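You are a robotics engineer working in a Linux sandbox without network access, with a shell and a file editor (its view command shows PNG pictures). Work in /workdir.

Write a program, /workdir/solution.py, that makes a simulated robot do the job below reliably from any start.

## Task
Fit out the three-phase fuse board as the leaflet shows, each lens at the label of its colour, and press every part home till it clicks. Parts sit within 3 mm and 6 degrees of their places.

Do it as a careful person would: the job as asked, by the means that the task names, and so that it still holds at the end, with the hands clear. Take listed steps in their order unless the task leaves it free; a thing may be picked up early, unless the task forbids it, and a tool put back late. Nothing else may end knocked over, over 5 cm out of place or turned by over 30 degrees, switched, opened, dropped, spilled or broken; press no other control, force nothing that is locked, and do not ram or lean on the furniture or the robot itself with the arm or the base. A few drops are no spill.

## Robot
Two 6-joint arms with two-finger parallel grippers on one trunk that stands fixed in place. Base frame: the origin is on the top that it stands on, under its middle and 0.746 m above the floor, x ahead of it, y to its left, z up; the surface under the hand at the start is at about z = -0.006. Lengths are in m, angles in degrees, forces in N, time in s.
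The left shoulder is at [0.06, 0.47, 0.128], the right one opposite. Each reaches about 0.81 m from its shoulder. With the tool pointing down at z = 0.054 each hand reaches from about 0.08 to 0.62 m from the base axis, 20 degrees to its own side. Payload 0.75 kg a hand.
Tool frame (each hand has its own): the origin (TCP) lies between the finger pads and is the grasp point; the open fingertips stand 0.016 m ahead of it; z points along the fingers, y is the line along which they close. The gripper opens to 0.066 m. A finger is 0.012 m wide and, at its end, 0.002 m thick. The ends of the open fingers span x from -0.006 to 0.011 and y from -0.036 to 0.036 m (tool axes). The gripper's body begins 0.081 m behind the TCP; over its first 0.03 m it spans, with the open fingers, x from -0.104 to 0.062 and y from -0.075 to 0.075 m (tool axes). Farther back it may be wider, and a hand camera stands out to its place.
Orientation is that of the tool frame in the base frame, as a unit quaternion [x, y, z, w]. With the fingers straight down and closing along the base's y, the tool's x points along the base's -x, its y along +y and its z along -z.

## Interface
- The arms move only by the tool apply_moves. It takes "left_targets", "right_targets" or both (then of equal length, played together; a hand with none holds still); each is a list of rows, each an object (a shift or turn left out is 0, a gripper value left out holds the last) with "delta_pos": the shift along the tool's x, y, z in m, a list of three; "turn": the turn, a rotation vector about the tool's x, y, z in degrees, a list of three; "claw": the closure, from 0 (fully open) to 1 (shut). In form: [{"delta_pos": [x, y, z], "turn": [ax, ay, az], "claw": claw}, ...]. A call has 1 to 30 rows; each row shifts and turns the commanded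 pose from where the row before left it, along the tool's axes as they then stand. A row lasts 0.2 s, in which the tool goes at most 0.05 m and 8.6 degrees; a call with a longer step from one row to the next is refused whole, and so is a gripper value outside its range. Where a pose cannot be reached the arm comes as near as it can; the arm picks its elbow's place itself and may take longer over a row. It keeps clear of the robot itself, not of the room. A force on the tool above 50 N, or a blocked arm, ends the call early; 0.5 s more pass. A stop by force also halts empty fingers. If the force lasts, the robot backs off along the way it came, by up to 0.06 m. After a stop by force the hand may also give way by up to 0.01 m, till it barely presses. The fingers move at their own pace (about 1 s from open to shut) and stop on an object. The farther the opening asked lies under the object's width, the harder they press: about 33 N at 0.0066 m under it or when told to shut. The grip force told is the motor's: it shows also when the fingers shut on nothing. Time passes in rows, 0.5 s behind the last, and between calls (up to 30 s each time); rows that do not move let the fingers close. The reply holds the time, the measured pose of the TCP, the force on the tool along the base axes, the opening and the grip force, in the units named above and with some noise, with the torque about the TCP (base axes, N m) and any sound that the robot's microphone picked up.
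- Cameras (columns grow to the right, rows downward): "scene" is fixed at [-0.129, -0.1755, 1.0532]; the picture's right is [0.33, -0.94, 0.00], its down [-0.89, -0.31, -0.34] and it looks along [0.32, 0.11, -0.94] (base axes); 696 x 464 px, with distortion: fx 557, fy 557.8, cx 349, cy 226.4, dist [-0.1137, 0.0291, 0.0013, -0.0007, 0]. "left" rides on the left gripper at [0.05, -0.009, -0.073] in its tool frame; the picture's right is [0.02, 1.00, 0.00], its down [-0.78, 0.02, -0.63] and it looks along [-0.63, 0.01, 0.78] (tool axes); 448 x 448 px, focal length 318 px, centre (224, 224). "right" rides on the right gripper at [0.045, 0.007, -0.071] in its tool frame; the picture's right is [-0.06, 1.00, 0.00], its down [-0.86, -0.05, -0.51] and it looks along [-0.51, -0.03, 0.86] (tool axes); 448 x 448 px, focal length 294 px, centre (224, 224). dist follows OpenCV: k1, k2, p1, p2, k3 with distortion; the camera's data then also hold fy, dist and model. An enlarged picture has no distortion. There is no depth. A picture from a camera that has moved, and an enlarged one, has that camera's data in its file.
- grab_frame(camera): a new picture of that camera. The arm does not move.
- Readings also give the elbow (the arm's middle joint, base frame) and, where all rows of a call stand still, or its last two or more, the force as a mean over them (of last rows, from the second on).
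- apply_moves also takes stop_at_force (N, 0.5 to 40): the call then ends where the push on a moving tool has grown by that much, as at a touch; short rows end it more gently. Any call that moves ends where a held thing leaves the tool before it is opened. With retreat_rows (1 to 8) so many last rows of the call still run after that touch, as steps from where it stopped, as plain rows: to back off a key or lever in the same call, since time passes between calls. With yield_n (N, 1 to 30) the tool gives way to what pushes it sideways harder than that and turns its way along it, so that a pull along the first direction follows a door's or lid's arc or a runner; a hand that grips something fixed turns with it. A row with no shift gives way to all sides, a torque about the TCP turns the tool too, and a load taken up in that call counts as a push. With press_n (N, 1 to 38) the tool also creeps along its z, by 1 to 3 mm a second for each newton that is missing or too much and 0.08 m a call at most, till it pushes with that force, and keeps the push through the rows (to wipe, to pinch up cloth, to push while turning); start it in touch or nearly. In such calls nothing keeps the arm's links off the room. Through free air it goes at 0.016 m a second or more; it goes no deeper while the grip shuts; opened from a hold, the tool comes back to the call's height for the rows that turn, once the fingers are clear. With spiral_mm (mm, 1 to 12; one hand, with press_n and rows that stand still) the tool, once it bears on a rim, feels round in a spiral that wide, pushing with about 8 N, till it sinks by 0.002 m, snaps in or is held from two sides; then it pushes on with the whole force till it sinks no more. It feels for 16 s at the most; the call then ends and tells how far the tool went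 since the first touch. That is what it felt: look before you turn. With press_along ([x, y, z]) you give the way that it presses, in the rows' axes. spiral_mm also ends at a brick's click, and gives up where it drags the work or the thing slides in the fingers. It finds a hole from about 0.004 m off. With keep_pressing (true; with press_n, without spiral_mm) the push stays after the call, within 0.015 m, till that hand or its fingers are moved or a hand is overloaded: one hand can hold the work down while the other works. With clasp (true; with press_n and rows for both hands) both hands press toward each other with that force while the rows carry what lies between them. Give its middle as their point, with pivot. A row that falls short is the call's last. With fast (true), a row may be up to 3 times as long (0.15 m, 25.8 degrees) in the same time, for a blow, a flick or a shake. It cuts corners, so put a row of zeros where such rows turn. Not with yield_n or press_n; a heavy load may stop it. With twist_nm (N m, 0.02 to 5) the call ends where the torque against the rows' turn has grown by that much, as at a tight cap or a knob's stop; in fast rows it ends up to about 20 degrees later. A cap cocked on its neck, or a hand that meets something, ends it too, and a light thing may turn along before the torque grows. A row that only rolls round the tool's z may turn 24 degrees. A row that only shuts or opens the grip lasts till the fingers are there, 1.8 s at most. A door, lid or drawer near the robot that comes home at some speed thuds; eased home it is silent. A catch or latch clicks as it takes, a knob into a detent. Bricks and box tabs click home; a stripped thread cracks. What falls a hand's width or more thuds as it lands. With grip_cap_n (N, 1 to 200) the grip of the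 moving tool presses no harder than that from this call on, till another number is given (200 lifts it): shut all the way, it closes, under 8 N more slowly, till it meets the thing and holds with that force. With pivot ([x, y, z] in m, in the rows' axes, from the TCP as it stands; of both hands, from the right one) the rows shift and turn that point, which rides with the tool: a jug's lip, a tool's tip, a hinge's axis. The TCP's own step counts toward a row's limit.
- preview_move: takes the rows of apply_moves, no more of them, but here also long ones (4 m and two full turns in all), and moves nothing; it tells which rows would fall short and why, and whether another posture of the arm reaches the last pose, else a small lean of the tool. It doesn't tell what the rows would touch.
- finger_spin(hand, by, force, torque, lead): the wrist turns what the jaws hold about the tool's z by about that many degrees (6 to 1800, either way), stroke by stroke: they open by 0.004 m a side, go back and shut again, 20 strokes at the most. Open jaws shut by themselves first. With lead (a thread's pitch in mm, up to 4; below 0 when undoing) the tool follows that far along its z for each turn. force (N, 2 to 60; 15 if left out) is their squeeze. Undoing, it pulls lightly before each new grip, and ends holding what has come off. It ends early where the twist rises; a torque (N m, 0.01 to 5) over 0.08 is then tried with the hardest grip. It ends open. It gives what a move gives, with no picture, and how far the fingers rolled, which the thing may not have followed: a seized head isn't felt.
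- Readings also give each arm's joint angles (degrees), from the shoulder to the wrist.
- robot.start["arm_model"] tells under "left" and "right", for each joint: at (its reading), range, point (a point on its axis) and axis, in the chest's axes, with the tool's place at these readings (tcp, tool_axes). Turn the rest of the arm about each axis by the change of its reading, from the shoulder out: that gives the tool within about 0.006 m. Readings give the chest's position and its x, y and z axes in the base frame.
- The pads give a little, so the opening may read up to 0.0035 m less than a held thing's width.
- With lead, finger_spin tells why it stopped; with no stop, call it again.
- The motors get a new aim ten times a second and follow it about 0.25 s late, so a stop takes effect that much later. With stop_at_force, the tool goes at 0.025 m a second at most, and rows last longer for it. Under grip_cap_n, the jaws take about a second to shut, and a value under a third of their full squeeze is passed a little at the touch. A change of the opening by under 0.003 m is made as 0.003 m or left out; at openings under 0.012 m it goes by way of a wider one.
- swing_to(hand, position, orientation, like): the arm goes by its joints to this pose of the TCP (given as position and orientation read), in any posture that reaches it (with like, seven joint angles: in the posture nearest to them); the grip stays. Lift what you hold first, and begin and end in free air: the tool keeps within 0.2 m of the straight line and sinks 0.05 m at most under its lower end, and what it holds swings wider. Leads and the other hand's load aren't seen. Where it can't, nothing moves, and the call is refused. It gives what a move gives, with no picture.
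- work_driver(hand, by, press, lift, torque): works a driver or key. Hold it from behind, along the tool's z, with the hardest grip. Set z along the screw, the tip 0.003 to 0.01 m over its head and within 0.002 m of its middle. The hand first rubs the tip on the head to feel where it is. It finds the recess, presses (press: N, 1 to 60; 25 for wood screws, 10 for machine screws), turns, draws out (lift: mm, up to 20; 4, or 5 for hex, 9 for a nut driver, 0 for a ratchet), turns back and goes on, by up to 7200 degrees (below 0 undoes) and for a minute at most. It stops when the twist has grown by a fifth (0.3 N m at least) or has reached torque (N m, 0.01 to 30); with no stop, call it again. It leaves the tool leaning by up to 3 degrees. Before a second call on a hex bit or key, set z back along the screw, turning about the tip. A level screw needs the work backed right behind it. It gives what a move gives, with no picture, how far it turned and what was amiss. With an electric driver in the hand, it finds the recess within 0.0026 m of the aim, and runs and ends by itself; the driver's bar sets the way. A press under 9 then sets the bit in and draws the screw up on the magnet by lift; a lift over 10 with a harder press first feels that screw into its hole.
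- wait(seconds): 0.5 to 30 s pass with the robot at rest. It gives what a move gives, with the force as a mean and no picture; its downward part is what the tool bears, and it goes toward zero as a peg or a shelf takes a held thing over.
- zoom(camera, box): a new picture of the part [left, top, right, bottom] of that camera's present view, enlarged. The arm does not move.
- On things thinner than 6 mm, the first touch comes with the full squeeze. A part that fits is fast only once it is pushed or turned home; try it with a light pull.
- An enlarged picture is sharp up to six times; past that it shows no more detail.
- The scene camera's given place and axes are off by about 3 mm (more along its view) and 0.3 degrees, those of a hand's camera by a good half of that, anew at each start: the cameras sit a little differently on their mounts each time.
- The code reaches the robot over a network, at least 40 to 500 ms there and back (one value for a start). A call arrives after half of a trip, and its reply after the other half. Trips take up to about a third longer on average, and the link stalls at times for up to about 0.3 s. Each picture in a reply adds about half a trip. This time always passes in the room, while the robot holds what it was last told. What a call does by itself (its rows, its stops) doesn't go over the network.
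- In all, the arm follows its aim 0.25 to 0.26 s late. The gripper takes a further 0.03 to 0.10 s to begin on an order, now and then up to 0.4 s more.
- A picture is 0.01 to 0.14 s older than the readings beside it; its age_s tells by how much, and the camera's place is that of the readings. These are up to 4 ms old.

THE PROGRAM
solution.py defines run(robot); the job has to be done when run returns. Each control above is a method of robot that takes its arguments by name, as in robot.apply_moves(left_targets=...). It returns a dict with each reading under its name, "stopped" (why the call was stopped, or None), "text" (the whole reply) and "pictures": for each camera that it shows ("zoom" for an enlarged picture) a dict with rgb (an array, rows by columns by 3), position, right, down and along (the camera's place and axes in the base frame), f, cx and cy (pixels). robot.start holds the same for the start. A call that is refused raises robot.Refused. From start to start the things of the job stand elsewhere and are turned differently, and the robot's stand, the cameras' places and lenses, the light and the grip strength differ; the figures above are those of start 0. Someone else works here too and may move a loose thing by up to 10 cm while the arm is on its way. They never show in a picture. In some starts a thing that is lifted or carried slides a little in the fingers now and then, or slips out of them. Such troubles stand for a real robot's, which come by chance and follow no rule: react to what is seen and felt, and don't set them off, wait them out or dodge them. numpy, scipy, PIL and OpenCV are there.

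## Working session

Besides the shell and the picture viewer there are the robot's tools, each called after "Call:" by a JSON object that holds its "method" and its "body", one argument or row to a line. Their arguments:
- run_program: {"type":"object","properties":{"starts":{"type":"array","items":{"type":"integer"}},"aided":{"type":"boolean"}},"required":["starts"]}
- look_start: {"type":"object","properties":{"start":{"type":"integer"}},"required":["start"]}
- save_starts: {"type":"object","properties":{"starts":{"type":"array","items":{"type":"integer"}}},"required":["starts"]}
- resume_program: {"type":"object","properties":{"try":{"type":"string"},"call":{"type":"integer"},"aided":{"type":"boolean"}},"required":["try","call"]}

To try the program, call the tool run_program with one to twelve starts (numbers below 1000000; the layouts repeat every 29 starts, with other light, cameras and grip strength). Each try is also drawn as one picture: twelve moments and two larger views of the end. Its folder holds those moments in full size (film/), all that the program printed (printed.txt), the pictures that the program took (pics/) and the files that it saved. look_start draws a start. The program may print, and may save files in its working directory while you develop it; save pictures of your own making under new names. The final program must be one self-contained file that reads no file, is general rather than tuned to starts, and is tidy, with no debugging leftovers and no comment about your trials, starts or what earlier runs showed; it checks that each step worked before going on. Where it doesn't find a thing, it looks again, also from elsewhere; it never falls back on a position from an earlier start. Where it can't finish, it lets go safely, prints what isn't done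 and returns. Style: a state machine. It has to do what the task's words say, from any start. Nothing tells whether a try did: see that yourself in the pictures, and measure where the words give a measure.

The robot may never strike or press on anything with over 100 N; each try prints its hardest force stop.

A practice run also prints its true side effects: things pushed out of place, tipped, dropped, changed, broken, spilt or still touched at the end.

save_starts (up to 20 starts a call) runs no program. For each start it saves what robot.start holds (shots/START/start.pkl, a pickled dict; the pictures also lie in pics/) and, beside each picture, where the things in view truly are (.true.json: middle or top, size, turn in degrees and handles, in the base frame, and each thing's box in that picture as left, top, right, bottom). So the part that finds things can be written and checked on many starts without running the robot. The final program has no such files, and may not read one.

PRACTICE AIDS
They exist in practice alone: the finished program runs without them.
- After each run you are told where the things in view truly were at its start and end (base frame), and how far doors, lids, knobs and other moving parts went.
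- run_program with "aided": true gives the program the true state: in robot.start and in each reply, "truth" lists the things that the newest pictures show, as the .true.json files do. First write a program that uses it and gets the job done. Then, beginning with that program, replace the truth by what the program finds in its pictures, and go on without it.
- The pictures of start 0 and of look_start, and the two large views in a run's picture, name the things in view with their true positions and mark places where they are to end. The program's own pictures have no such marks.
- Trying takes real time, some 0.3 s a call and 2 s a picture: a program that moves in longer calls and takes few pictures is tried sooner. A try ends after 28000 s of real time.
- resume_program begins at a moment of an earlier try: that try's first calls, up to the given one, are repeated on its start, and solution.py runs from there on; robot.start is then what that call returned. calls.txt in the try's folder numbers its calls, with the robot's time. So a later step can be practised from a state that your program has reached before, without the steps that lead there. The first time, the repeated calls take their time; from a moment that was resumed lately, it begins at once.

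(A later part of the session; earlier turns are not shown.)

```bash
cd /workdir && cat src/k_job.py
```

```text
# ---------------------------------------------------------------- the job

ORDER = ("base", "lamp", "carrier", "lens")
LAID_OUT = {"base": 1, "carrier": 1, "lamp": -1, "lens": -1}  # the side of the board on which each kind is racked
NAMES = {"base": "fuse base", "lamp": "lamp body", "carrier": "fuse carrier", "lens": "lens"}
CARRIES = {"base": "carrier", "lamp": "lens"}
NO_LOAD = np.zeros((0, 3))


class Mishap(Exception):
    """A step has not gone as it should."""


class Job:
    """The state machine: each state is a method that does one step, checks it and returns the next state.

    part is the part being worked on, column the column that it goes to, arm the arm that has it
    and hold the tool's pose in the part's frame.
    """

    def __init__(self, robot):
        self.robot = robot
        self.arms = [Arm(robot, "left"), Arm(robot, "right")]
        self.bench = self.routes = self.part = self.arm = self.attempt = None
        self.holding = False
        self.label_votes = np.zeros((3, 3))
        self.mishaps = self.looks = self.picks = 0

    def run(self):
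        state = self.locate
        while state:
            note('STATE', state.__name__)  #D
            try:
                state = state()
            except (Mishap, self.robot.Refused) as trouble:
                print(f"{state.__name__}: {trouble}")
                self.mishaps += 1
                state = self.recover if self.mishaps < 30 else None
        self.report()

    # ------------------------------------------------------------ moving

    def travel(self, arm, goal, opening=None, alone=True):
        """Takes an arm over everything to these joint readings, after parking the other one."""
        for other in self.arms:
            if alone and other is not arm and np.abs(other.q - other.home).max() > 5:
                self.travel(other, other.home, alone=False)
        carrying = self.holding and arm is self.arm
        load = apply(inv(self.hold), self.routes.shape.hull) if carrying else NO_LOAD
        terrain = Terrain(self.bench.table[2, 3], self.bench.things + self.bench.clutter(self.part if self.holding else None))
        if not arm.glide(clear_path(arm, goal, terrain, load), opening=opening, rest=2):
            raise Mishap(f"the {arm.side} arm was stopped on its way")
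        if not arm.aim_known:
            arm.swing(goal)

    def reach(self, arm, T, **options):
        """Travels to a pose of the tool."""
        q, room = arm.joints(T)
        self.attempt = arm, T
        if room < -3:
            raise Mishap(f"a pose is out of the {arm.side} arm's reach")
        self.travel(arm, q, **options)

    def move(self, arm, T, **options):
        """Goes straight to a pose of the tool."""
        self.attempt = arm, T
        if not arm.line(T, **options):
            raise Mishap(f"the {arm.side} arm was stopped")

    def let_go(self, arm, width):
        """Opens the fingers and draws the hand back."""
        arm.send(opening=width + CLEARANCE, rest=2)
        self.holding = False
        self.move(arm, arm.T @ shift(-STANDOFF * Z), rest=1)

    # ------------------------------------------------------------ measuring

    def fit_board(self, view, starts, shift_px, turn_deg, prior):
        """The best fit of the board near any of these poses."""
        board = self.bench.board
        poses = [T for start in starts for T in coarse_poses(board, start, view, view.covered, shift_px, turn_deg, 0.05)]
        return max((Fit(board, T, [view], prior, (12, 6, 3)) for T in poses), key=lambda fit: fit.support)

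    def read_labels(self, view, board):
        """Adds what a picture tells of the labels' colours."""
        for column, y in enumerate(COLUMNS):
            patch = np.array(list(itertools.product(LABEL_ROW + np.arange(-4, 5), y + np.arange(-18, 19), [0])))
            pixels = view.project(apply(board, patch * self.bench.scale * MM))
            if view.free(pixels, view.covered).all():
                self.label_votes[column] += np.percentile(colourfulness(tints(sample(view.rgb, pixels[None])[0])), 70, axis=0)

    def label_colours(self):
        return max(itertools.permutations(range(3)), key=lambda colours: self.label_votes[range(3), colours].sum())

    def refit(self, view, T, reach, turn_deg, prior):
        """The best sighting of the part within reach mm of the pose T."""
        shape = self.routes.shape
        size = view.magnification(apply(T, shape.middle))
        turn_deg = 0 if self.part.kind in ROUND and T[2, 2] ** 2 > 0.95 else turn_deg
        poses = [T] + coarse_poses(shape, T, view, view.covered, reach * size, turn_deg, 0.07)
        return max((Sighting(self.part.kind, shape, each, view, prior) for each in poses), key=lambda each: each.evidence)

    def check_grip(self):
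        if self.arm.opening < 0.008:
            raise Mishap(f"the {NAMES[self.part.kind]} is not in the fingers")

    def measure_hold(self):
        """Finds how the part sits in the fingers; returns the picture, with the part as covered.

        Between the pads it can only have shifted along them and turned about the line on which they close.
        """
        self.check_grip()
        arm, shape, kind = self.arm, self.routes.shape, self.part.kind
        view = arm.look()
        pads, axes = arm.T @ shift(PAD), np.kron(np.eye(2), arm.T[:3, :3])
        slide = shift(-PAD) @ inv(self.hold) @ self.planned_hold @ shift(PAD)

        def sighting(spread, pitch=0, x=0, z=0):
            further = pose(rot((rotvec(slide)[1] + pitch) * Y), slide[:3, 3] * [1, 0, 1] + [x * MM, 0, z * MM])
            wobble = 2 if kind in ROUND else 0.6
            prior = certainty(np.array([spread, 0.3, spread]) * MM, [wobble, spread, wobble])
            return Sighting(kind, shape, pads @ further @ shift(-PAD) @ inv(self.planned_hold), view, axes @ prior @ axes.T)

        best = sighting(2.5 if self.hold is self.planned_hold else 0.6)
        for enough, gain, pitches, shifts in ((0.95, 0.03, (0,), ((0, 0), (1.6, 1.3), (-1.6, -1.3))),
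                                              (0.85, 0.08, (-24, -12, 0, 12, 24), ((0, 0), (-5, 0), (5, 0), (0, 5), (0, -4)))):
            if best.score < enough:
                slid = max((sighting(2.5, pitch, x, z) for pitch in pitches for x, z in shifts), key=lambda each: each.score)
                best = slid if slid.score > best.score + gain else best
        note('hold', best.score, (shift(-PAD) @ inv(arm.T) @ best.T @ self.planned_hold @ shift(PAD))[:3, 3] / MM, rotvec(inv(arm.T) @ best.T @ self.planned_hold), (arm.opening - self.width) / MM); self.dbg = [(shape, best.T)]  #D
        if best.score < 0.55:
            show(view, self.dbg, 'badhold')  #D
            raise Mishap(f"the {NAMES[kind]} cannot be made out in the fingers")
        if self.hold is self.planned_hold: show(view, self.dbg, 'hold')  #D
        self.hold, self.part.T = inv(best.T) @ arm.T, best.T
        view.covered |= view.silhouette(shape, best.T, 5)
        return view

    def measure_board(self, view, near):
        """Finds the board as this arm sees it from here; near: it was just measured from close by."""
        if near:
            fit = Fit(self.bench.board, self.board, [view], certainty(0.001, 0.3), (6, 3))
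        else:
            fit = self.fit_board(view, [self.bench.T], 25, 3, certainty(0.004, 0.8))
        note('board', fit.support, fit.seen, (fit.T - self.bench.T)[:3, 3] / MM, rotvec(inv(self.bench.T) @ fit.T)); show(view, [(self.bench.board, fit.T)] + self.dbg, 'board')  #D
        if fit.support < 0.5 or fit.seen < 150:
            raise Mishap("the board cannot be made out")
        self.board = fit.T

    def seat(self, height=0.0):
        """The part's pose at that height over its seat."""
        return self.board @ self.place @ shift(height * Z)

    def height(self):
        """How high the held part stands over its seat."""
        return (inv(self.seat()) @ self.arm.T @ inv(self.hold))[2, 3]

    # ------------------------------------------------------------ states: finding things

    def locate(self):
        """Finds the board from above."""
        for arm in self.arms:
            arm.swing(arm.home)
            if not arm.find_fingertips():
                arm.swing(arm.home + [-30 * np.sign(arm.kin.shoulder[1]), 0, 0, 0, 0, 40])
                arm.find_fingertips()
        middle, scale = shift([0.34, 0, 0.049]), 0.96
        self.bench = Bench(self.arms, Calibration(self.arms, shift(-0.04 * X) @ middle, scale))
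        for y, arm in itertools.product((0, -0.12, 0.12), self.arms):
            self.travel(arm, viewpoint(arm, middle[:3, 3] + y * Y, 0.36, self.bench.fixed)[0])
            view = arm.look()
            starts = [shift((y + aside) * Y) @ middle for aside in np.arange(-0.2, 0.21, 0.1)]
            fit = self.fit_board(view, starts, 50, 15, certainty(0.02, 4))
            note('find', fit.support); show(view, [(self.bench.board, fit.T)], 'find')  #D
            if fit.support > 0.82:
                calibration = Calibration(self.arms, pose(fit.T[:3, :3], [*fit.T[:2, 3], middle[2, 3]]), scale)
                if calibration.learn(view, fit, scale):
                    self.bench = Bench(self.arms, calibration)
                    return self.calibrate
        print("The board was not found.")
        return self.finish

    def calibrate(self):
        """Looks at the board from several sides with each arm, to learn the arms' errors and the labels' colours."""
        bench = self.bench
        for arm in self.arms:
            side, good = np.sign(arm.kin.shoulder[1]), 0
            for distance, x, y in ((0.32, 0.4, 0), (0.2, 0.1, -0.7), (0.2, -0.2, 0), (0.34, 0, -0.2), (0.26, 0.3, -0.3), (0.3, 0, 0)):
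                target = bench.T[:3, 3] + 0.02 * side * Y
                self.travel(arm, viewpoint(arm, target, distance, bench.fixed, np.array([x, y * side, -1]))[0])
                view = arm.look()
                fit = self.fit_board(view, [bench.T], *((40, 5) if good else (64, 12)), certainty(0.02, 4))
                if fit.support > 0.83 and bench.calibration.learn(view, fit, bench.scale):
                    self.read_labels(view, fit.T)
                    bench.rebuild()
                    good += 1
                else: show(view, [(bench.board, fit.T)], 'badcal')  #D
                note('cal', arm.side, fit.support, good, bench.calibration.surprise, bench.T[:3, 3] / MM, bench.scale * 100, arm.errors[:6])  #D
                if good == 3:
                    break
        note('labels', self.label_colours(), self.label_votes.ravel())  #D
        return self.survey

    def survey(self):
        """Looks at the racks on either side of the board and at the leaflet's ends behind them."""
        for arm in self.arms[::-1]:
            side = int(np.sign(arm.kin.shoulder[1]))
            focus = apply(self.bench.T, np.array([0.13, 0.24 * side, -0.04]))
            self.travel(arm, viewpoint(arm, focus, 0.33, self.bench.fixed)[0])
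            view = arm.look()
            self.bench.find_leaflet(view, side)
            self.bench.scan(view, focus)
        while len(self.bench.parts) < 12 and self.looks < 10:
            self.search([kind for kind in ORDER if sum(part.kind == kind for part in self.bench.parts) < 3])
        self.looks = 0
        compare(self)  #D
        return self.choose

    def search(self, kinds=None):
        """Looks where a missing part most likely lies."""
        self.looks += 1
        focus = self.bench.likeliest([LAID_OUT[kind] for kind in kinds or [self.routes.kind]])
        way = rot(137 * self.looks * Z) @ [min(0.03 * self.looks, 0.3), 0, -1]
        views = [viewpoint(arm, focus, 0.33, self.bench.fixed, way) for arm in self.arms]
        index = np.argmin([cost + 25 * norm(focus - arm.kin.shoulder) for arm, (_, cost) in zip(self.arms, views)])
        note('search', focus, index, views[index][1])  #D
        self.travel(self.arms[index], views[index][0], WIDEST)
        self.bench.scan(self.arms[index].look(), focus)
        return self.choose

    def choose(self):
        """Picks the next part, its column and how to take it."""
        bench = self.bench
        vacant = [(kind, column) for kind in ORDER for column in range(3) if (kind, column) not in bench.fitted]
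        if self.looks > 20 or self.picks > 60 or self.mishaps > 20:
            return self.finish
        if self.latched() < len(bench.fitted):
            return self.secure
        if not vacant:
            return self.finish
        kind = vacant[0][0]
        columns = [column for each, column in vacant if each == kind]
        if self.routes is None or self.routes.kind != kind:
            self.routes = Routes(kind, bench, self.arms)
        parts = [part for part in bench.parts if part.kind == kind]
        picks = {(part, column): self.routes.best_pick(part, column) for part in parts for column in columns
                 if kind != "lens" or part.colour == self.label_colours()[column]}
        picks = {pair: pick for pair, pick in picks.items() if np.isfinite(pick[0])}
        if not picks:
            for part in parts:
                bench.forget(part)
            return self.search
        pairings = [list(zip(order, columns)) for order in itertools.permutations(parts + [None] * 2, len(columns))]
        pairing = min(pairings, key=lambda pairs: sum(picks[pair][0] if pair in picks else 1000 for pair in pairs))
        self.part, self.column = min((pair for pair in pairing if pair in picks),
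                                     key=lambda pair: (pair[0] is not self.part, max(picks[pair][0], 25), LAID_OUT[kind] * COLUMNS[pair[1]]))
        _, self.arm, spin, self.hold, self.width = picks[self.part, self.column]
        self.part.T = self.part.T @ spin
        note('choose', kind, self.column, _, self.arm.side, bench.middle(self.part), 'tilt', angle(self.part.T[:3, 2], Z), desc(self.hold), 'lean', lean(self.part.T @ self.hold))  #D
        return self.approach

    # ------------------------------------------------------------ states: taking and carrying

    def approach(self):
        """Brings the open hand before the part and makes sure that it still lies there.

        sunk is how much lower than reckoned the ground under the part looks from here.
        """
        arm, part = self.arm, self.part
        self.picks += 1
        self.reach(arm, part.T @ self.hold @ shift(-STANDOFF * Z), opening=WIDEST)
        view = arm.look()
        sighting = self.refit(view, part.T, 16, 12, certainty(0.01, 3 if part.kind in ROUND else 8))
        self.sunk = max(self.bench.fixed.depth(apply(sighting.T, self.routes.shape.hull), -6), 0)
        change = difference(shift(self.sunk * Z) @ sighting.T, part.T)
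        note('refit', sighting.score, sighting.evidence, sighting.share, change[:3] / MM, np.degrees(change[3:]), self.sunk / MM); show(view, [(self.routes.shape, sighting.T)], 'refit')  #D
        if sighting.score < 0.66 or sighting.share < 0.5 or sighting.colour != part.colour:
            self.bench.forget(part)
            return self.search
        part.T = shift(self.sunk * Z) @ sighting.T
        as_planned = norm(change[:3]) < 0.002 and norm(change[3:]) < np.radians(3)
        return self.grasp if as_planned or self.routes.still_good(part, arm, self.hold, self.width) else self.choose

    def close_on(self, arm, T, width):
        """Moves the open fingers round the part and shuts them; returns whether they hold it as planned."""
        self.move(arm, T @ shift(-0.032 * Z), opening=width + CLEARANCE, learn=True)
        self.move(arm, T @ shift(-0.02 * Z), learn=True)
        note('pre', (inv(T) @ arm.T)[:3, 3] / MM)  #D
        self.move(arm, T, pace=0.007)
        note('at', (inv(T) @ arm.T)[:3, 3] / MM, rotvec(inv(T) @ arm.T), arm.force)  #D
        if norm(difference(T, arm.T)[:3]) > 0.006:
            return False
        arm.send(opening=0, rest=2)
        note('closed', arm.opening / MM, width / MM)  #D
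        return -0.004 < arm.opening - width < 0.002

    def grasp(self):
        """Takes the part and lifts it."""
        arm = self.arm
        if not self.close_on(arm, shift(-self.sunk * Z) @ self.part.T @ self.hold, self.width):
            arm.failures.append(arm.T)
            self.let_go(arm, max(self.width, arm.opening))
            self.bench.forget(self.part)
            return self.search
        self.holding, self.planned_hold, self.looks, self.tries = True, self.hold, 0, 0
        self.move(arm, shift(STANDOFF * Z) @ arm.T, rest=1)
        return self.route

    def route(self):
        """Decides by how the part is held whether it goes to its seat, to the table or to the other hand."""
        self.measure_hold()
        fit, put, give = self.routes.next_steps(self.part, self.column, self.arm, self.hold, self.width)
        note('route', fit[0], put[0], give[0])  #D
        self.place, self.placement, self.meeting = self.bench.seat(self.part.kind, self.column) @ fit[1], put[1:], give[1:]
        return (self.align, self.set_down, self.hand_over)[np.argmin([fit[0] + 1000 * (self.tries >= 3), put[0], give[0]])]

    def set_down(self):
        """Puts the part on the table, to take it anew."""
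        arm, (release, rest) = self.arm, self.placement
        note('set down', release[:3, 3], angle(release[:3, 2], Z), lean(release @ self.hold))  #D
        self.reach(arm, shift(0.03 * Z) @ release @ self.hold)
        self.check_grip()
        self.move(arm, shift(0.012 * Z) @ release @ self.hold, learn=True)
        self.move(arm, shift(-0.005 * Z) @ release @ self.hold, pace=0.005)
        note('down', (arm.T - release @ self.hold)[:3, 3] / MM, arm.force)  #D
        self.part.T = rest
        self.let_go(arm, self.width)
        return self.choose

    def hand_over(self):
        """Holds the part out and takes it with the other hand."""
        giver, taker, (meeting, hold, width) = self.arm, self.routes.other(self.arm), self.meeting
        note('meet', desc(self.hold), desc(hold), giver.joints(meeting @ self.hold), taker.joints(meeting @ hold))  #D
        self.reach(giver, meeting @ self.hold)
        self.measure_hold()
        self.reach(taker, self.part.T @ hold @ shift(-STANDOFF * Z), opening=WIDEST, alone=False)
        view = taker.look()
        view.covered |= view.silhouette(finger_shape(giver.opening), giver.T)
        sighting = self.refit(view, self.part.T, 20, 6, certainty(0.01, 3))
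        note('refit', sighting.score, sighting.evidence, sighting.share, (sighting.T - self.part.T)[:3, 3] / MM); show(view, [(self.routes.shape, sighting.T), (finger_shape(giver.opening), giver.T)], 'meet')  #D
        if sighting.score < 0.55 or not self.close_on(taker, sighting.T @ hold, width):
            raise Mishap("the other hand could not take the part")
        width, self.arm, self.width = self.width, taker, width
        self.hold = self.planned_hold = hold
        giver.send(opening=width + CLEARANCE, rest=2)
        self.move(giver, giver.T @ shift(-STANDOFF * Z))
        self.travel(giver, giver.home, alone=False)
        return self.route

    # ------------------------------------------------------------ states: fitting

    def align(self):
        """Brings the part just over its seat, by pictures that show both."""
        arm, hull = self.arm, self.routes.shape.hull
        self.entry = ENTRY[self.part.kind] * self.bench.scale * MM
        self.tries += 1
        self.board = self.bench.T
        self.reach(arm, self.seat(max(self.entry + 0.02, 0.04)) @ self.hold)
        note('hover', arm.side, arm.q, 'lean', lean(arm.T))  #D
        self.measure_board(self.measure_hold(), near=False)
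        foot = hull[hull[:, 2] < hull[:, 2].min() + MM]
        for _ in range(3):
            self.move(arm, self.seat(self.entry + 0.011) @ self.hold, learn=True)
            self.move(arm, self.seat(self.entry + 0.008) @ self.hold, learn=True)
            self.move(arm, self.seat(self.entry + 0.006) @ self.hold, learn=True)
            _r = inv(self.seat()) @ arm.T @ inv(self.hold)  #D
            self.measure_board(self.measure_hold(), near=True)
            miss = norm((apply(inv(self.seat()) @ self.part.T, foot) - foot)[:, :2]).max()
            note('miss', miss / MM, 'kin', _r[:3, 3] / MM, 'seen', (inv(self.seat()) @ self.part.T)[:3, 3] / MM, rotvec(inv(self.seat()) @ self.part.T))  #D
            if miss < 2 * MM:
                return self.insert
        raise Mishap(f"the {NAMES[self.part.kind]} does not come over its seat")

    def insert(self):
        """Lowers the part into its seat, feeling for it a little to the sides if need be, and presses it home."""
        arm = self.arm
        ahead = unit(np.cross(arm.T[:3, 1], Z))
        for along, across in ((0, 0), (1.5, 0), (-1.5, 0), (0, 1.2), (0, -1.2), (3, 0), (-3, 0))[:1 + 2 * self.tries]:
            aside = shift((along * ahead + across * np.cross(Z, ahead)) * MM)
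            for height in (0.004, 0.002):
                self.move(arm, aside @ self.seat(self.entry + height) @ self.hold, learn=True)
            note('peck', along, across, (inv(aside @ self.seat()) @ arm.T @ inv(self.hold))[:3, 3] / MM, self.entry / MM)  #D
            if self.push(aside, self.entry - 0.003):
                self.let_go(arm, self.width)
                self.tries = 0
                return self.verify
            self.move(arm, self.seat(self.entry + 0.009) @ self.hold, learn=True)
            self.move(arm, self.seat(self.entry + 0.006) @ self.hold, learn=True)
            self.measure_board(self.measure_hold(), near=True)
        raise Mishap(f"the {NAMES[self.part.kind]} does not enter its seat")

    def latched(self):
        return sum(arm.latched for arm in self.arms)

    def push(self, aside, rim):
        """Goes down in small steps, pressing harder where the part resists, until it clicks; then eases off.

        Returns False, without having pressed hard, if the part stops above the height rim.
        """
        arm, latched, force, stuck = self.arm, self.latched(), 0, False
        for _ in range(25):
            before = self.height()
            if before < rim - 0.002:
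                aside = shift((arm.T @ inv(self.hold) - self.seat(before))[:3, 3] * [0.7, 0.7, 0])
            step = 0.0015 if stuck else 0.003 if before > rim else np.clip(before + 0.001, 0.003, 0.007)
            strain = arm.strain(-force * Z, self.seat()[:3, 3])
            if not arm.line(aside @ self.seat(before - step) @ self.hold, strain=strain):
                return self.height() < rim
            note('push', force, arm.force, (inv(self.seat()) @ arm.T @ inv(self.hold))[:3, 3] / MM, rotvec(inv(self.seat()) @ arm.T @ inv(self.hold)))  #D
            stuck = before - self.height() < 0.0012
            if self.latched() > latched or arm.force[2] > 41 or force > 55:
                break
            if self.height() > rim:
                if stuck and force >= 8:
                    return False
                force += 4 * stuck
            elif stuck or self.height() < 0.002:
                force += np.clip(0.7 * (43 - arm.force[2]), 3, 11)
        arm.send([arm.aim - strain * share * max(1 - 6 / max(force, 1), 0) for share in (0.5, 1)])
        return True

    def verify(self):
        """Checks in a picture that the part sits in its seat, and that it has clicked and stayed fast."""
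        bench, part = self.bench, self.part
        shape = Shape(*showing(part.kind), bench.scale)
        part.T = self.seat()
        view = self.arm.look()
        fingers, view.covered = view.covered, view.covered | view.silhouette(shape, self.seat(), 8)
        self.dbg = [(shape, self.seat())]  #D
        self.measure_board(view, near=False)
        view.covered = fingers
        sighting = Sighting(part.kind, shape, self.seat(), view, certainty(0.001, 1))
        offset = (inv(self.seat()) @ sighting.T)[:3, 3]
        clicked = self.latched() > len(bench.fitted)
        note('verify', part.kind, clicked, sighting.score, offset / MM)  #D
        if sighting.score > (0.3 if clicked else 0.55) and norm(offset[:2]) < 0.004:
            if clicked:
                bench.parts.remove(part)
                bench.fitted.append((part.kind, self.column))
                bench.rebuild()
                return self.choose
            if self.tries < 3:
                return self.press
        bench.forget(part)
        return self.search

    def press_on(self, kind, column):
        """Presses on a part in its seat from above, with the fingertips."""
        self.arm, self.hold, opening = best_press(self.bench, self.arms, kind, column)
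        arm, self.place, self.board = self.arm, self.bench.seat(kind, column), self.bench.T
        self.reach(arm, self.seat(0.04) @ self.hold, opening=WIDEST)
        view = arm.look()
        view.covered |= view.silhouette(self.bench.shapes[kind], self.seat(), 15)
        self.measure_board(view, near=False)
        self.move(arm, self.seat(0.025) @ self.hold, opening=opening, learn=True, rest=3)
        self.move(arm, self.seat(0.014) @ self.hold, learn=True)
        self.move(arm, self.seat(0.011) @ self.hold, learn=True)
        self.push(np.eye(4), np.inf)
        self.move(arm, self.seat(0.04) @ self.hold)
        arm.send(opening=WIDEST, rest=2)

    def press(self):
        """Presses home a part that sits in its seat but is not fast."""
        self.tries += 1
        self.press_on(self.part.kind, self.column)
        return self.verify

    def secure(self):
        """Presses on the fitted parts again, the latest first, after one was heard to pop loose."""
        self.mishaps += 5
        fitted = self.bench.fitted
        for kind, column in fitted[::-1]:
            if self.latched() < len(fitted) and (CARRIES.get(kind), column) not in fitted:
                self.press_on(kind, column)
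        return self.choose

    # ------------------------------------------------------------ states: trouble and the end

    def recover(self):
        """Gets the hands into free air after a mishap and takes stock."""
        if self.routes is None:
            for arm in self.arms:
                arm.line(shift(0.04 * Z) @ arm.T)
            return self.locate if self.mishaps < 4 else None
        if self.attempt:
            self.attempt[0].failures.append(self.attempt[1])
        if self.holding and self.arm.opening < 0.008:
            self.holding, self.part.T = False, self.arm.T @ inv(self.hold)
            self.bench.forget(self.part)
        for arm in sorted(self.arms, key=lambda each: each is self.arm):
            if np.abs(arm.q - arm.home).max() < 5:
                continue
            if not (self.holding and arm is self.arm):
                arm.send(opening=arm.opening + CLEARANCE, rest=2)
                arm.line(arm.T @ shift(-0.03 * Z))
            if arm.T[2, 3] < 0.15:
                arm.follow([arm.q - [0, raised, 0, 0, 0, 0] for raised in (1.5, 3, 4.5)])
            arm.swing(arm.q)
        if not self.holding:
            return self.choose
        self.tries += 1
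        if self.tries < 5 and self.mishaps <= 20:
            return self.route
        self.placement = self.routes.next_steps(self.part, self.column, self.arm, self.hold, self.width)[1][1:]
        return self.set_down

    def finish(self):
        """Parks both hands clear of the board."""
        for arm in self.arms:
            self.travel(arm, arm.home, WIDEST, alone=False)

    def report(self):
        fitted = self.bench.fitted if self.bench else []
        missing = [f"{NAMES[kind]} {column + 1}" for kind in ORDER for column in range(3) if (kind, column) not in fitted]
        print("Not fitted (counted from the left): " + ", ".join(missing) if missing else "All twelve parts have clicked home.")


def run(robot):
    robot = Spy(robot)  #D
    Job(robot).run()
    robot.close()  #D
```

```bash
cd /workdir && cat src/f_arm.py src/j_routes.py
```

```text
# ---------------------------------------------------------------- an arm

WIDEST = 0.066
SAG = np.array([0, 0.148, 0.14, 0.6, 0.45, 0])          # degrees per N m of weight
STICK = np.array([0.33, 0.12, 0.11, 0.13, 0.11, 0.27])  # degrees by which friction holds a joint back
STICK_LOADED = np.array([0, 0.083, 0.08, 0, 0, 0])      # more of that per N m of weight
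STIFFNESS = np.array([43, 265, 227, 10, 37, 10])        # N m per radian


class Arm:
    """Moves one arm to true poses, allowing for its joints' play, sag and friction.

    errors holds the joints' offsets (degrees), the shift of the arm's foot (m) and the shift (m)
    and turn (rad) of the camera on the hand. The calibration keeps it up to date.
    """

    def __init__(self, robot, side):
        self.robot, self.side = robot, side
        model, chest = robot.start["arm_model"][side], np.array(robot.start["chest position"])
        self.kin = Kinematics(model, chest)
        tool = pose(Rotation.from_matrix(np.transpose(model["tool_axes"])).as_matrix(), model["tcp"] + chest)
        self.mount = inv(tool) @ View(robot.start["pictures"][side]).T
        self.errors = np.zeros(15)
        self.bias, self.drift = np.zeros((2, 6)), np.zeros(6)
        self.latched, self.failures = 0, []
        self.read(robot.start)
        self.aim, self.aim_known = self.q.copy(), False
        self.home = self.joints(pose(DOWN, self.kin.shoulder + [0.19, 0, 0.1]))[0]

    def read(self, reply):
        self.reply = reply
        axes = Rotation.from_quat(reply[self.side + "_orientation"]).as_matrix()
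        self.q = self.kin.joints(pose(axes, reply[self.side + "_position"]))[0]
        self.force = np.array(reply[self.side + "_force"])
        self.opening = reply[self.side + "_opening"]

    def call(self, control, **arguments):
        """Calls the robot, and counts the parts that are heard to click home or to pop loose."""
        reply = getattr(self.robot, control)(**arguments)
        sounds = " ".join(line for line in reply["text"].splitlines() if line.startswith("heard"))
        self.latched += sounds.count("snap") + sounds.count("click") - sounds.count("pop")
        return reply

    def true_pose(self, q, errors=None):
        errors = self.errors if errors is None else errors
        return shift(errors[6:9]) @ self.kin.tool(q + errors[:6])

    def camera_pose(self, q, errors=None):
        errors = self.errors if errors is None else errors
        return self.true_pose(q, errors) @ nudged(self.mount, errors[9:])

    @property
    def T(self):
        return self.true_pose(self.q)

    def joints(self, T):
        """The readings at which the tool truly stands at T, and their room in degrees."""
        q, room = self.kin.joints(shift(-self.errors[6:9]) @ T)
        q = q - self.errors[:6]
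        return q, np.minimum(room, np.minimum(q - self.kin.limits[:, 0], self.kin.limits[:, 1] - q).min(-1))

    def lag(self, q, way):
        """How far the joints rest from their aims after going that way (-1 to 1 each)."""
        weight = self.kin.gravity(q)
        learnt = (self.bias[0] * (1 - way) + self.bias[1] * (1 + way)) / 2
        return SAG * weight - way * (STICK + STICK_LOADED * np.abs(weight)) + learnt + self.drift

    def send(self, aims=(), opening=None, rest=0, **options):
        """Aims the joints at each of these in turn, a row each; returns whether all rows ran."""
        poses = self.kin.tool([self.aim] + list(aims))
        limit = 3 if options.get("fast") else 1
        rows = []
        for A, B in zip(poses, poses[1:]):
            n = int(max(norm(B[:3, 3] - A[:3, 3]) / 0.049, norm(rotvec(inv(A) @ B)) / 8.5) / limit) + 1
            way = between(A, B, np.linspace(0, 1, n + 1))
            rows += [{"delta_pos": D[:3, 3].tolist(), "turn": rotvec(D).tolist()} for D in inv(way[:-1]) @ way[1:]]
        rows += [{"delta_pos": [0, 0, 0]} for _ in range(rest)]
        if opening is not None:
            rows[0]["claw"] = float(np.clip(1 - opening / WIDEST, 0, 1))
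        self.aim = np.array(aims[-1]) if len(aims) else self.aim
        for first in range(0, len(rows), 30):
            self.read(self.call("apply_moves", **{self.side + "_targets": rows[first:first + 30]}, **options))
            if self.reply["stopped"] or "out of reach" in self.reply["text"]:
                self.aim, self.aim_known = self.q.copy(), False
                return False
        return True

    def follow(self, path, learn=False, strain=0, **options):
        """Takes the joints through these readings, a row each; in free air it can learn their lag.

        strain is added to the aims, to make the tool push.
        """
        path = np.asarray(path)
        ahead = path[np.minimum(np.arange(len(path)) + 1, len(path) - 1)]
        way = np.tanh((ahead - np.vstack([self.q, self.q, path])[:len(path)]) / 0.06)
        self.drift = self.drift * 0.88 ** len(path)
        start = [self.q - self.lag(self.q, way[0])] if len(path) > 1 else np.zeros((0, 6))
        done = self.send(np.vstack([start, path - self.lag(path, way)]) + strain, **options)
        if done and learn:
            miss = np.clip(self.q - path[-1], -0.5, 0.5)
            self.bias = np.clip(self.bias + 0.12 * miss * np.clip([-way[-1], way[-1]], 0, 1), -0.5, 0.5)
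            self.drift = self.drift + 0.7 * miss * np.abs(way[-1])
        return done

    def strain(self, force, point):
        """By how much the aims must lead the joints for the tool to push with that force at a point."""
        wrench = np.r_[force, np.cross(point - self.T[:3, 3], force)]
        return np.degrees(self.kin.jacobian(self.q).T @ wrench / STIFFNESS)

    def line(self, T, pace=0.012, **options):
        """Goes straight to T, pace metres a row."""
        step = difference(T, self.T)
        n = int(max(norm(step[:3]) / pace, np.degrees(norm(step[3:])) / 7)) + 1
        return self.follow(self.joints(between(self.T, T, np.arange(1, n + 1) / n))[0], **options)

    def glide(self, path, **options):
        """Runs along a path of joint readings, easing in and out."""
        path = np.vstack([self.q, path])
        poses = self.kin.tool(path)
        steps = np.max([norm(np.diff(poses[:, :3, 3], axis=0)) / 0.05, norm(rotvec(inv(poses[:-1]) @ poses[1:])) / 15,
                        np.abs(np.diff(path, axis=0) / [9, 8, 9, 14, 12, 18]).max(1)], 0)
        gone = np.r_[0, np.cumsum(steps + 1e-9)]
        rows = np.arange(int(gone[-1]) + 3)
        progress = np.cumsum(np.minimum(np.minimum(rows, rows[::-1]) + 0.7, 2.5))
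        places = progress / progress[-1] * gone[-1]
        return self.follow(np.transpose([np.interp(places, gone, joint) for joint in path.T]), fast=True, **options)

    def swing(self, q):
        """Aims the joints afresh, so that the aim is known again."""
        aim = q - self.lag(q, np.tanh((q - self.q) / 0.06))
        T = self.kin.tool(aim)
        self.read(self.call("swing_to", hand=self.side, position=T[:3, 3].tolist(), like=self.kin.as_read(aim),
                            orientation=Rotation.from_matrix(T[:3, :3]).as_quat().tolist()))
        self.aim, self.aim_known = aim, not self.reply["stopped"]

    def look(self, box=None):
        """A picture from the hand's camera, or an enlarged part of one."""
        if box is None:
            view = View(self.call("grab_frame", camera=self.side)["pictures"][self.side])
        else:
            view = View(self.call("zoom", camera=self.side, box=[int(v) for v in box])["pictures"]["zoom"])
        self.q = self.kin.joints(view.T @ inv(self.mount))[0]
        view.arm, view.q, view.T = self, self.q, self.camera_pose(self.q)
        view.covered = view.silhouette(finger_shape(self.opening), self.T, view.f / 50)
        return view

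    def find_fingertips(self):
        """Learns from a picture of the open fingers where the camera truly sits on the hand."""
        view = self.look()
        view.T, view.covered = self.mount, np.ones_like(view.covered)
        for side in SIDES:
            tip = view.project(np.array([2.7 * MM, side * self.opening / 2, 17 * MM]))
            cv2.circle(view.covered, tuple(tip.astype(int).tolist()), 45, 0, -1)
        fit = Fit(finger_shape(self.opening), np.eye(4), [view], certainty(0.004, 0.2), (14, 7, 3))
        note('tips', self.side, fit.support, fit.T[:3, 3] / MM)  #D
        if fit.support > 0.7:
            self.errors[9:12] = -fit.T[:3, 3]
        return fit.support > 0.7


class Calibration:
    """Estimates the board's place and size together with the arms' errors (a Kalman filter)."""

    ARM_SPREAD = np.r_[0.5, 0.5, 0.6, 2.5, 2.5, 3, [3 * MM] * 3, [0.5 * MM] * 3, [np.radians(0.2)] * 3]

    def __init__(self, arms, board, scale):
        self.arms = list(arms)
        self.state = np.r_[board[:3, 3], rotvec(board)[2], scale, arms[0].errors, arms[1].errors]
        self.covariance = np.diag(np.r_[0.015, 0.015, 0.008, 2, 0.03, self.ARM_SPREAD, self.ARM_SPREAD] ** 2)

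    @property
    def board(self):
        return pose(rot(self.state[3] * Z), self.state[:3])

    @property
    def scale(self):
        return self.state[4]

    def errors(self, state, arm):
        first = 5 + 15 * self.arms.index(arm)
        return state[first:first + 15]

    def learn(self, view, fit, scale):
        """Takes in a fit of the board, made at that scale; returns whether it was credible."""
        arm, seen = view.arm, inv(view.T) @ fit.T
        seen[:3, 3] *= 1 - 0.025 * seen[2, 3]  # blur eats into the dark board's edges, so that it looks farther

        def mismatch(state):
            found = pose(seen[:3, :3], seen[:3, 3] * state[4] / scale)
            return difference(arm.camera_pose(view.q, self.errors(state, arm)) @ found,
                              pose(rot(state[3] * Z), state[:3]))

        lever = np.eye(6)
        lever[:3, 3:] = -skew(fit.T[:3, 3] - view.T[:3, 3])
        noise = inv(fit.information / 2 + certainty(0.1, 30)) + lever @ inv(certainty(1.1 * MM, 0.25)) @ lever.T
        miss = mismatch(self.state)
        slopes = np.array([(mismatch(self.state + 1e-5 * e) - miss) / 1e-5 for e in np.eye(len(self.state))]).T
        weight = inv(slopes @ self.covariance @ slopes.T + noise)
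        self.surprise = miss @ weight @ miss  #D
        if miss @ weight @ miss > 50:
            return False
        gain = self.covariance @ slopes.T @ weight
        self.state = self.state - gain @ miss
        self.covariance = self.covariance - gain @ slopes @ self.covariance
        for each in self.arms:
            each.errors = self.errors(self.state, each)
        return True


# ---------------------------------------------------------------- choosing grasps and routes

PAD = np.array([2.7, 0, 13]) * MM  # where a part is held between the fingers
CLEARANCE = 0.011                  # by so much the fingers open wider than a part
STANDOFF = 0.045                   # from so far back the hand looks at a part before it takes it
ROUND_ABOUT = range(-180, 180, 15)
FROM_ABOVE = range(-60, 61, 10)
FROM_BELOW = range(120, 241, 15)
ASLANT = rot(-29 * X) @ Y  # level, when a base leans on its pins

# Where the pads' middle lies on the part, the axis along which they close, the width there, the
# height that the fingertips keep above, the hand's turns about that axis, and a penalty.
HOLDS = {
    "base": [((0, 0, 13), Y, 36, 2, FROM_ABOVE, 0), ((0, 0, 19), Y, 36, 2, FROM_ABOVE, 1.5), ((0, 0, 10), Y, 36, 2, FROM_BELOW, 1)]
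    + [((24 * k, 0, 14), Y, 36, 2, ROUND_ABOUT, 3) for k in SIDES]
    + [((0, 9, 12), k * Z, 24, 0, range(-45, 46, 15), 1) for k in SIDES]
    + [((x, 0, 11), k * ASLANT, 42.4, 0, range(-45, 46, 15), 4 + abs(x) / 10) for k in SIDES for x in (-20, 0, 20)],
    "carrier": [((0, 0, 17), Y, 18, 12, range(-40, 41, 10), 0), ((0, 0, 18), X, 50, 12.5, FROM_ABOVE, 1),
                ((0, 0, 5), Y, 30, 1.5, FROM_ABOVE, 2), ((0, 0, 5), Y, 30, 0, FROM_BELOW, 1),
                ((0, 0, 5), X, 60, 0.5, ROUND_ABOUT, 2)]
    + [((0, 9 * k, 5), X, 60, 0.5, range(-60 * k, -151 * k, -15 * k), 4) for k in SIDES]
    + [((0, 4, 13), k * Z, 26, 0, range(-30, 31, 15), 6) for k in SIDES],
    "lamp": [((0, 0, 5), Y, 37.6, 1.5, FROM_ABOVE, 0), ((0, 0, 14), Y, 24, 10.3, range(-40, 41, 10), 3),
             ((0, 0, -13), Y, 21.8, -24, range(90, 271, 15), 1)],
    "lens": [((0, 0, 6.5), Y, 32.6, 2, FROM_ABOVE, 0), ((0, 0, 6.5), Y, 32.6, 0, range(75, 286, 15), 0),
             ((0, 0, 11), Y, 32.6, 2, range(-30, 31, 15), 4)]}
# The tilt at which a part may be let go on the table, the tilt at which it comes to rest, and a penalty.
RELEASES = {"base": ((14, 29, 1), (29, 29, 0), (42, 29, 2)), "carrier": ((25, 43, 2), (43, 43, 0), (111, 111, 0), (130, 111, 2)),
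            "lamp": ((0, 0, 0), (70, 70, 4)), "lens": ((0, 0, 0),)}
# The height of the fingertips and their opening when they press on a part from above.
PRESSES = {"base": (24, 0), "lamp": (9, 27), "carrier": (26, 0), "lens": (23.7, 14)}
SET_DOWN_COST, HAND_OVER_COST = 8, 22


def grasps(kind, scale):
    """The tool's poses in a part's frame, with the part's width and a penalty for each."""
    found = []
    for centre, closing, width, floor, pitches, penalty in HOLDS[kind]:
        for pitch in pitches:
            approach = rot(pitch * closing) @ (-Y if abs(closing[2]) == 1 else unit(closing * closing[2] - Z))
            R = np.c_[np.cross(closing, approach), closing, approach]
            lowest = centre[2] * scale + 4 * approach[2] - 4.75 * abs(R[2, 0])
            place = np.array(centre) * scale + max(floor * scale - lowest, 0) * Z
            found.append((pose(R, place * MM) @ shift(-PAD), width * scale * MM, penalty))
    return [np.array(column) for column in zip(*found)]


def lean(tools):
    return angle(tools[..., :3, 2], -Z)


def effort(arm, tools, openings, fixed, loose=None):
    """How awkward each of these tool poses is: infinite where it is out of reach or blocked."""
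    openings = np.broadcast_to(np.minimum(openings, WIDEST), tools.shape[:-2])
    costs = np.full(openings.shape, np.inf)
    wrists = apply(tools, -arm.kin.lengths[2] * Z) - arm.kin.shoulder
    near = (norm(wrists) < arm.kin.lengths[:2].sum()) & (wrists[..., 0] > 0.01) & (wrists[..., 2] > -0.08)
    if not near.any():
        return costs
    tools, openings = tools[near], openings[near]
    q, room = arm.joints(tools)
    gap = body_gap(arm, q)
    for beside in (shift(STANDOFF * Z) @ tools, tools @ shift(-STANDOFF * Z)):
        other, other_room = arm.joints(beside)
        room = np.minimum(np.minimum(room, other_room), 50 - np.abs(other - q).max(1))
        gap = np.minimum(gap, body_gap(arm, other))
    fingers, hand = apply(tools, finger_points(openings)), apply(tools, HAND_POINTS)
    cost = 0.3 * np.maximum(12 - room, 0) + 0.1 * np.maximum(30 - q[:, 4], 0) + np.maximum(1 - gap / 0.025, 0) ** 2 * 12
    for failure in arm.failures:
        cost += 8 * np.exp(-(norm(tools[:, :3, 3] - failure[:3, 3]) / 0.07) ** 2 - (norm(rotvec(inv(failure) @ tools)) / 30) ** 2)
    cost += np.clip(fixed.depth(fingers, 5) / 0.002, 0, 3) + np.clip(fixed.depth(hand, 18) / 0.005 + 3, 0, 3)
    if loose is not None:
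        cost += np.clip(loose.depth(fingers) / 0.0012, 0, 25) + np.clip(loose.depth(fingers, 4) / 0.004, 0, 3)
        cost += np.clip(loose.depth(hand, 12) / 0.0003 + 10, 0, 200)
    blocked = (room < 2.5) | (gap < -0.015) | (fixed.depth(fingers) > 0.001) | (fixed.depth(hand, 12) > -0.005)
    costs[near] = np.where(blocked, np.inf, cost)
    return costs


class Routes:
    """The ways by which a part of one kind gets to a seat: straight, by way of the table or by way of the other hand."""

    def __init__(self, kind, bench, arms):
        self.kind, self.bench, self.arms, self.shape = kind, bench, arms, bench.shapes[kind]
        self.holds, self.widths, self.penalties = grasps(kind, bench.scale)
        self.turns = turn(np.arange(0, 360, 15 if kind in ROUND else 180)[:, None] * Z)
        self.seats = np.array([bench.T @ bench.seat(kind, column) for column in range(3)])
        self.releases, self.rests, self.risks = self.placements()
        spins = turn(np.arange(0, 360, 90 if kind in ROUND else 180)[:, None] * Z)
        self.takers = (spins[:, None] @ self.holds).reshape(-1, 4, 4)
        self.meetings = pose([rot(a * Z) @ rot(b * X) @ rot(c * Z) for a in range(0, 360, 45) for b in range(15, 180, 30)
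                              for c in range(0, 360, 30)], [0.25, 0, 0.22])
        self.putting = {arm: self.handling(arm, self.releases, self.holds, self.widths).min(1) for arm in arms}
        self.regaining = {arm: self.handling(arm, self.rests, self.holds, self.widths).min(1) for arm in arms}
        self.taking = {arm: self.meeting(arm, self.takers) for arm in arms}
        self.clashes = self.clash(self.holds)

    def other(self, arm):
        return self.arms[1 - self.arms.index(arm)]

    def placements(self):
        """Poses in which the part can be let go on level ground, those in which it then rests, and their penalties."""
        fixed, shape = self.bench.fixed, self.shape
        spots = np.array(list(itertools.product(np.arange(0.12, 0.42, 0.02), np.arange(-0.3, 0.31, 0.025), [0])))
        margin = int(shape.radius / MM) + 6
        spots[:, 2] = fixed.height(spots, margin)
        level = spots[(spots[:, 2] - fixed.height(spots, -margin) < MM) & (spots[:, 2] < self.bench.T[2, 3] - 0.02)]
        spots = []
        for spot in level:
            if all(norm(spot - other) > 0.045 for other in spots):
                spots.append(spot)

        def resting(spot, yaw, tilt):
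            R = rot(yaw * Z) @ rot(tilt * X)
            return pose(R, spot - R @ shape.middle - np.min((shape.hull - shape.middle) @ R[2]) * Z)

        found = [(resting(spot, yaw, release), resting(spot, yaw, rest), risk) for spot in spots
                 for release, rest, risk in RELEASES[self.kind] for yaw in range(0, 360 if release else 1, 30)]
        return [np.array(column) for column in zip(*found)]

    def handling(self, arm, poses, holds, widths, loose=None):
        """The cost of taking or leaving the part in each of these poses, for each turn and hold."""
        tools = poses[:, None, None] @ self.turns[:, None] @ holds
        return effort(arm, tools, widths + CLEARANCE, self.bench.fixed, loose) + 2 * (lean(tools) / 45) ** 2

    def seating(self, arm, column, holds, widths, short=0.0):
        """The cost of bringing the part so far short of home, for each turn and hold.

        The hand should stand upright and see the board.
        """
        tools = shift(short * Z) @ self.seats[column] @ self.turns[:, None] @ holds
        sight = angle((tools @ arm.mount)[..., :3, 2], -Z)
        unfit = (lean(tools) > 52) | (norm(apply(holds, PAD)[:, :2]) > 0.01)
        endways = holds[:, 0, 1] ** 2
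        return (effort(arm, tools, widths + CLEARANCE, self.bench.fixed) + 10 * (lean(tools) / 45) ** 2 + 4 * endways
                + 0.25 * np.maximum(sight - 50, 0) + np.where(unfit, np.inf, 0))

    def meeting(self, arm, holds):
        """The cost of holding the part in each pose in which the hands may meet."""
        tools = self.meetings[:, None] @ holds
        inward = -tools[..., 1, 2] * np.sign(arm.kin.shoulder[1])
        return effort(arm, tools, WIDEST, self.bench.fixed) + np.where(inward > 0.6, 2 * (lean(tools) / 90) ** 2, np.inf)

    def clash(self, holds):
        """Infinite for each pair of a giver's and a taker's hold that are in each other's way."""
        crossed = np.abs(holds[:, :3, 1] @ self.takers[:, :3, 1].T) < 0.3
        apart = norm(apply(holds, PAD)[:, None] - apply(self.takers, PAD)) > 0.021
        return np.where((crossed | apart) & (angle(holds[:, None, :3, 2], self.takers[:, :3, 2]) > 118), 0, np.inf)

    def onward(self, part, column):
        """What is left to do, as a cost: for each arm and hold, for each placement, and for each arm as a taker."""
        taken = np.zeros(len(self.rests), bool)
        for shape, T in self.bench.clutter(but=part):
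            distances = norm(apply(self.rests, self.shape.middle) - apply(T, shape.middle))
            taken |= distances < shape.radius + self.shape.radius + 0.03
        holding = {arm: self.seating(arm, column, self.holds, self.widths).min(0) for arm in self.arms}
        for _ in range(4):
            lying = np.min([(self.regaining[arm] + self.penalties + holding[arm]).min(1) for arm in self.arms], 0)
            lying = np.where(taken, np.inf, lying + self.risks + SET_DOWN_COST)
            taking = {arm: self.taking[arm] + np.resize(self.penalties + holding[arm], len(self.takers)) + HAND_OVER_COST
                      for arm in self.arms}
            for arm in self.arms:
                by_table = (self.putting[arm] + lying[:, None]).min(0)
                by_hand = self.taking[arm][:, :len(self.holds)] + (taking[self.other(arm)][:, None] + self.clashes).min(2)
                holding[arm] = np.min([holding[arm], by_table, by_hand.min(0)], 0)
        return holding, lying, taking

    def best_pick(self, part, column):
        """The cost, the arm, the part's turn, the hold and the width with which a loose part is best taken for a seat."""
        holding = self.onward(part, column)[0]
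        loose = Terrain(-1, self.bench.clutter(but=part))
        costs = np.array([self.handling(arm, part.T[None], self.holds, self.widths, loose)[0] + self.penalties + holding[arm]
                          for arm in self.arms])
        arm, spin, hold = np.unravel_index(costs.argmin(), costs.shape)
        return costs.min(), self.arms[arm], self.turns[spin], self.holds[hold], self.widths[hold]

    def still_good(self, part, arm, hold, width):
        """Whether a hold can be reached on the part as it lies."""
        return np.isfinite(effort(arm, (part.T @ hold)[None], width + CLEARANCE, self.bench.fixed)[0])

    def next_steps(self, part, column, arm, hold, width):
        """For a held part, the best way to fit it, to set it down and to hand it over, each with its cost first."""
        _, lying, taking = self.onward(part, column)
        holds, widths = hold[None], np.array([width])
        seat = np.min([self.seating(arm, column, holds, widths, short * MM) + 1.2 * short for short in (0, 2, 4)], 0)
        release = self.handling(arm, self.releases, holds, widths, Terrain(-1, self.bench.clutter(but=part)))[..., 0]
        release += np.minimum(lying, 500)[:, None]
        offer = self.meeting(arm, holds) + taking[self.other(arm)] + self.clash(holds)
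        spot, spin = np.unravel_index(release.argmin(), release.shape)
        meeting, taker = np.unravel_index(offer.argmin(), offer.shape)
        return ((seat.min(), self.turns[seat.argmin()]),
                (release.min(), self.releases[spot] @ self.turns[spin], self.rests[spot]),
                (offer.min(), self.meetings[meeting], self.takers[taker], self.widths[taker % len(self.widths)]))


def best_press(bench, arms, kind, column):
    """The arm, the tool's pose in the part's frame and the opening with which to press on a part in its seat."""
    height, opening = np.array(PRESSES[kind]) * bench.scale * MM
    holds = np.array([pose(rot(yaw * Z) @ rot(pitch * Y) @ DOWN, (height + 4.75 * MM * np.sin(np.radians(abs(pitch)))) * Z)
                      for yaw in range(0, 360, 15) for pitch in range(-50, 51, 10)]) @ shift(-PAD - 4 * MM * Z)
    tools = bench.T @ bench.seat(kind, column) @ shift(0.013 * Z) @ holds
    costs = np.array([effort(arm, tools, opening, bench.fixed) + 10 * (lean(tools) / 45) ** 2 for arm in arms])
    arm, hold = np.unravel_index(costs.argmin(), costs.shape)
    return arms[arm], holds[hold], opening
```

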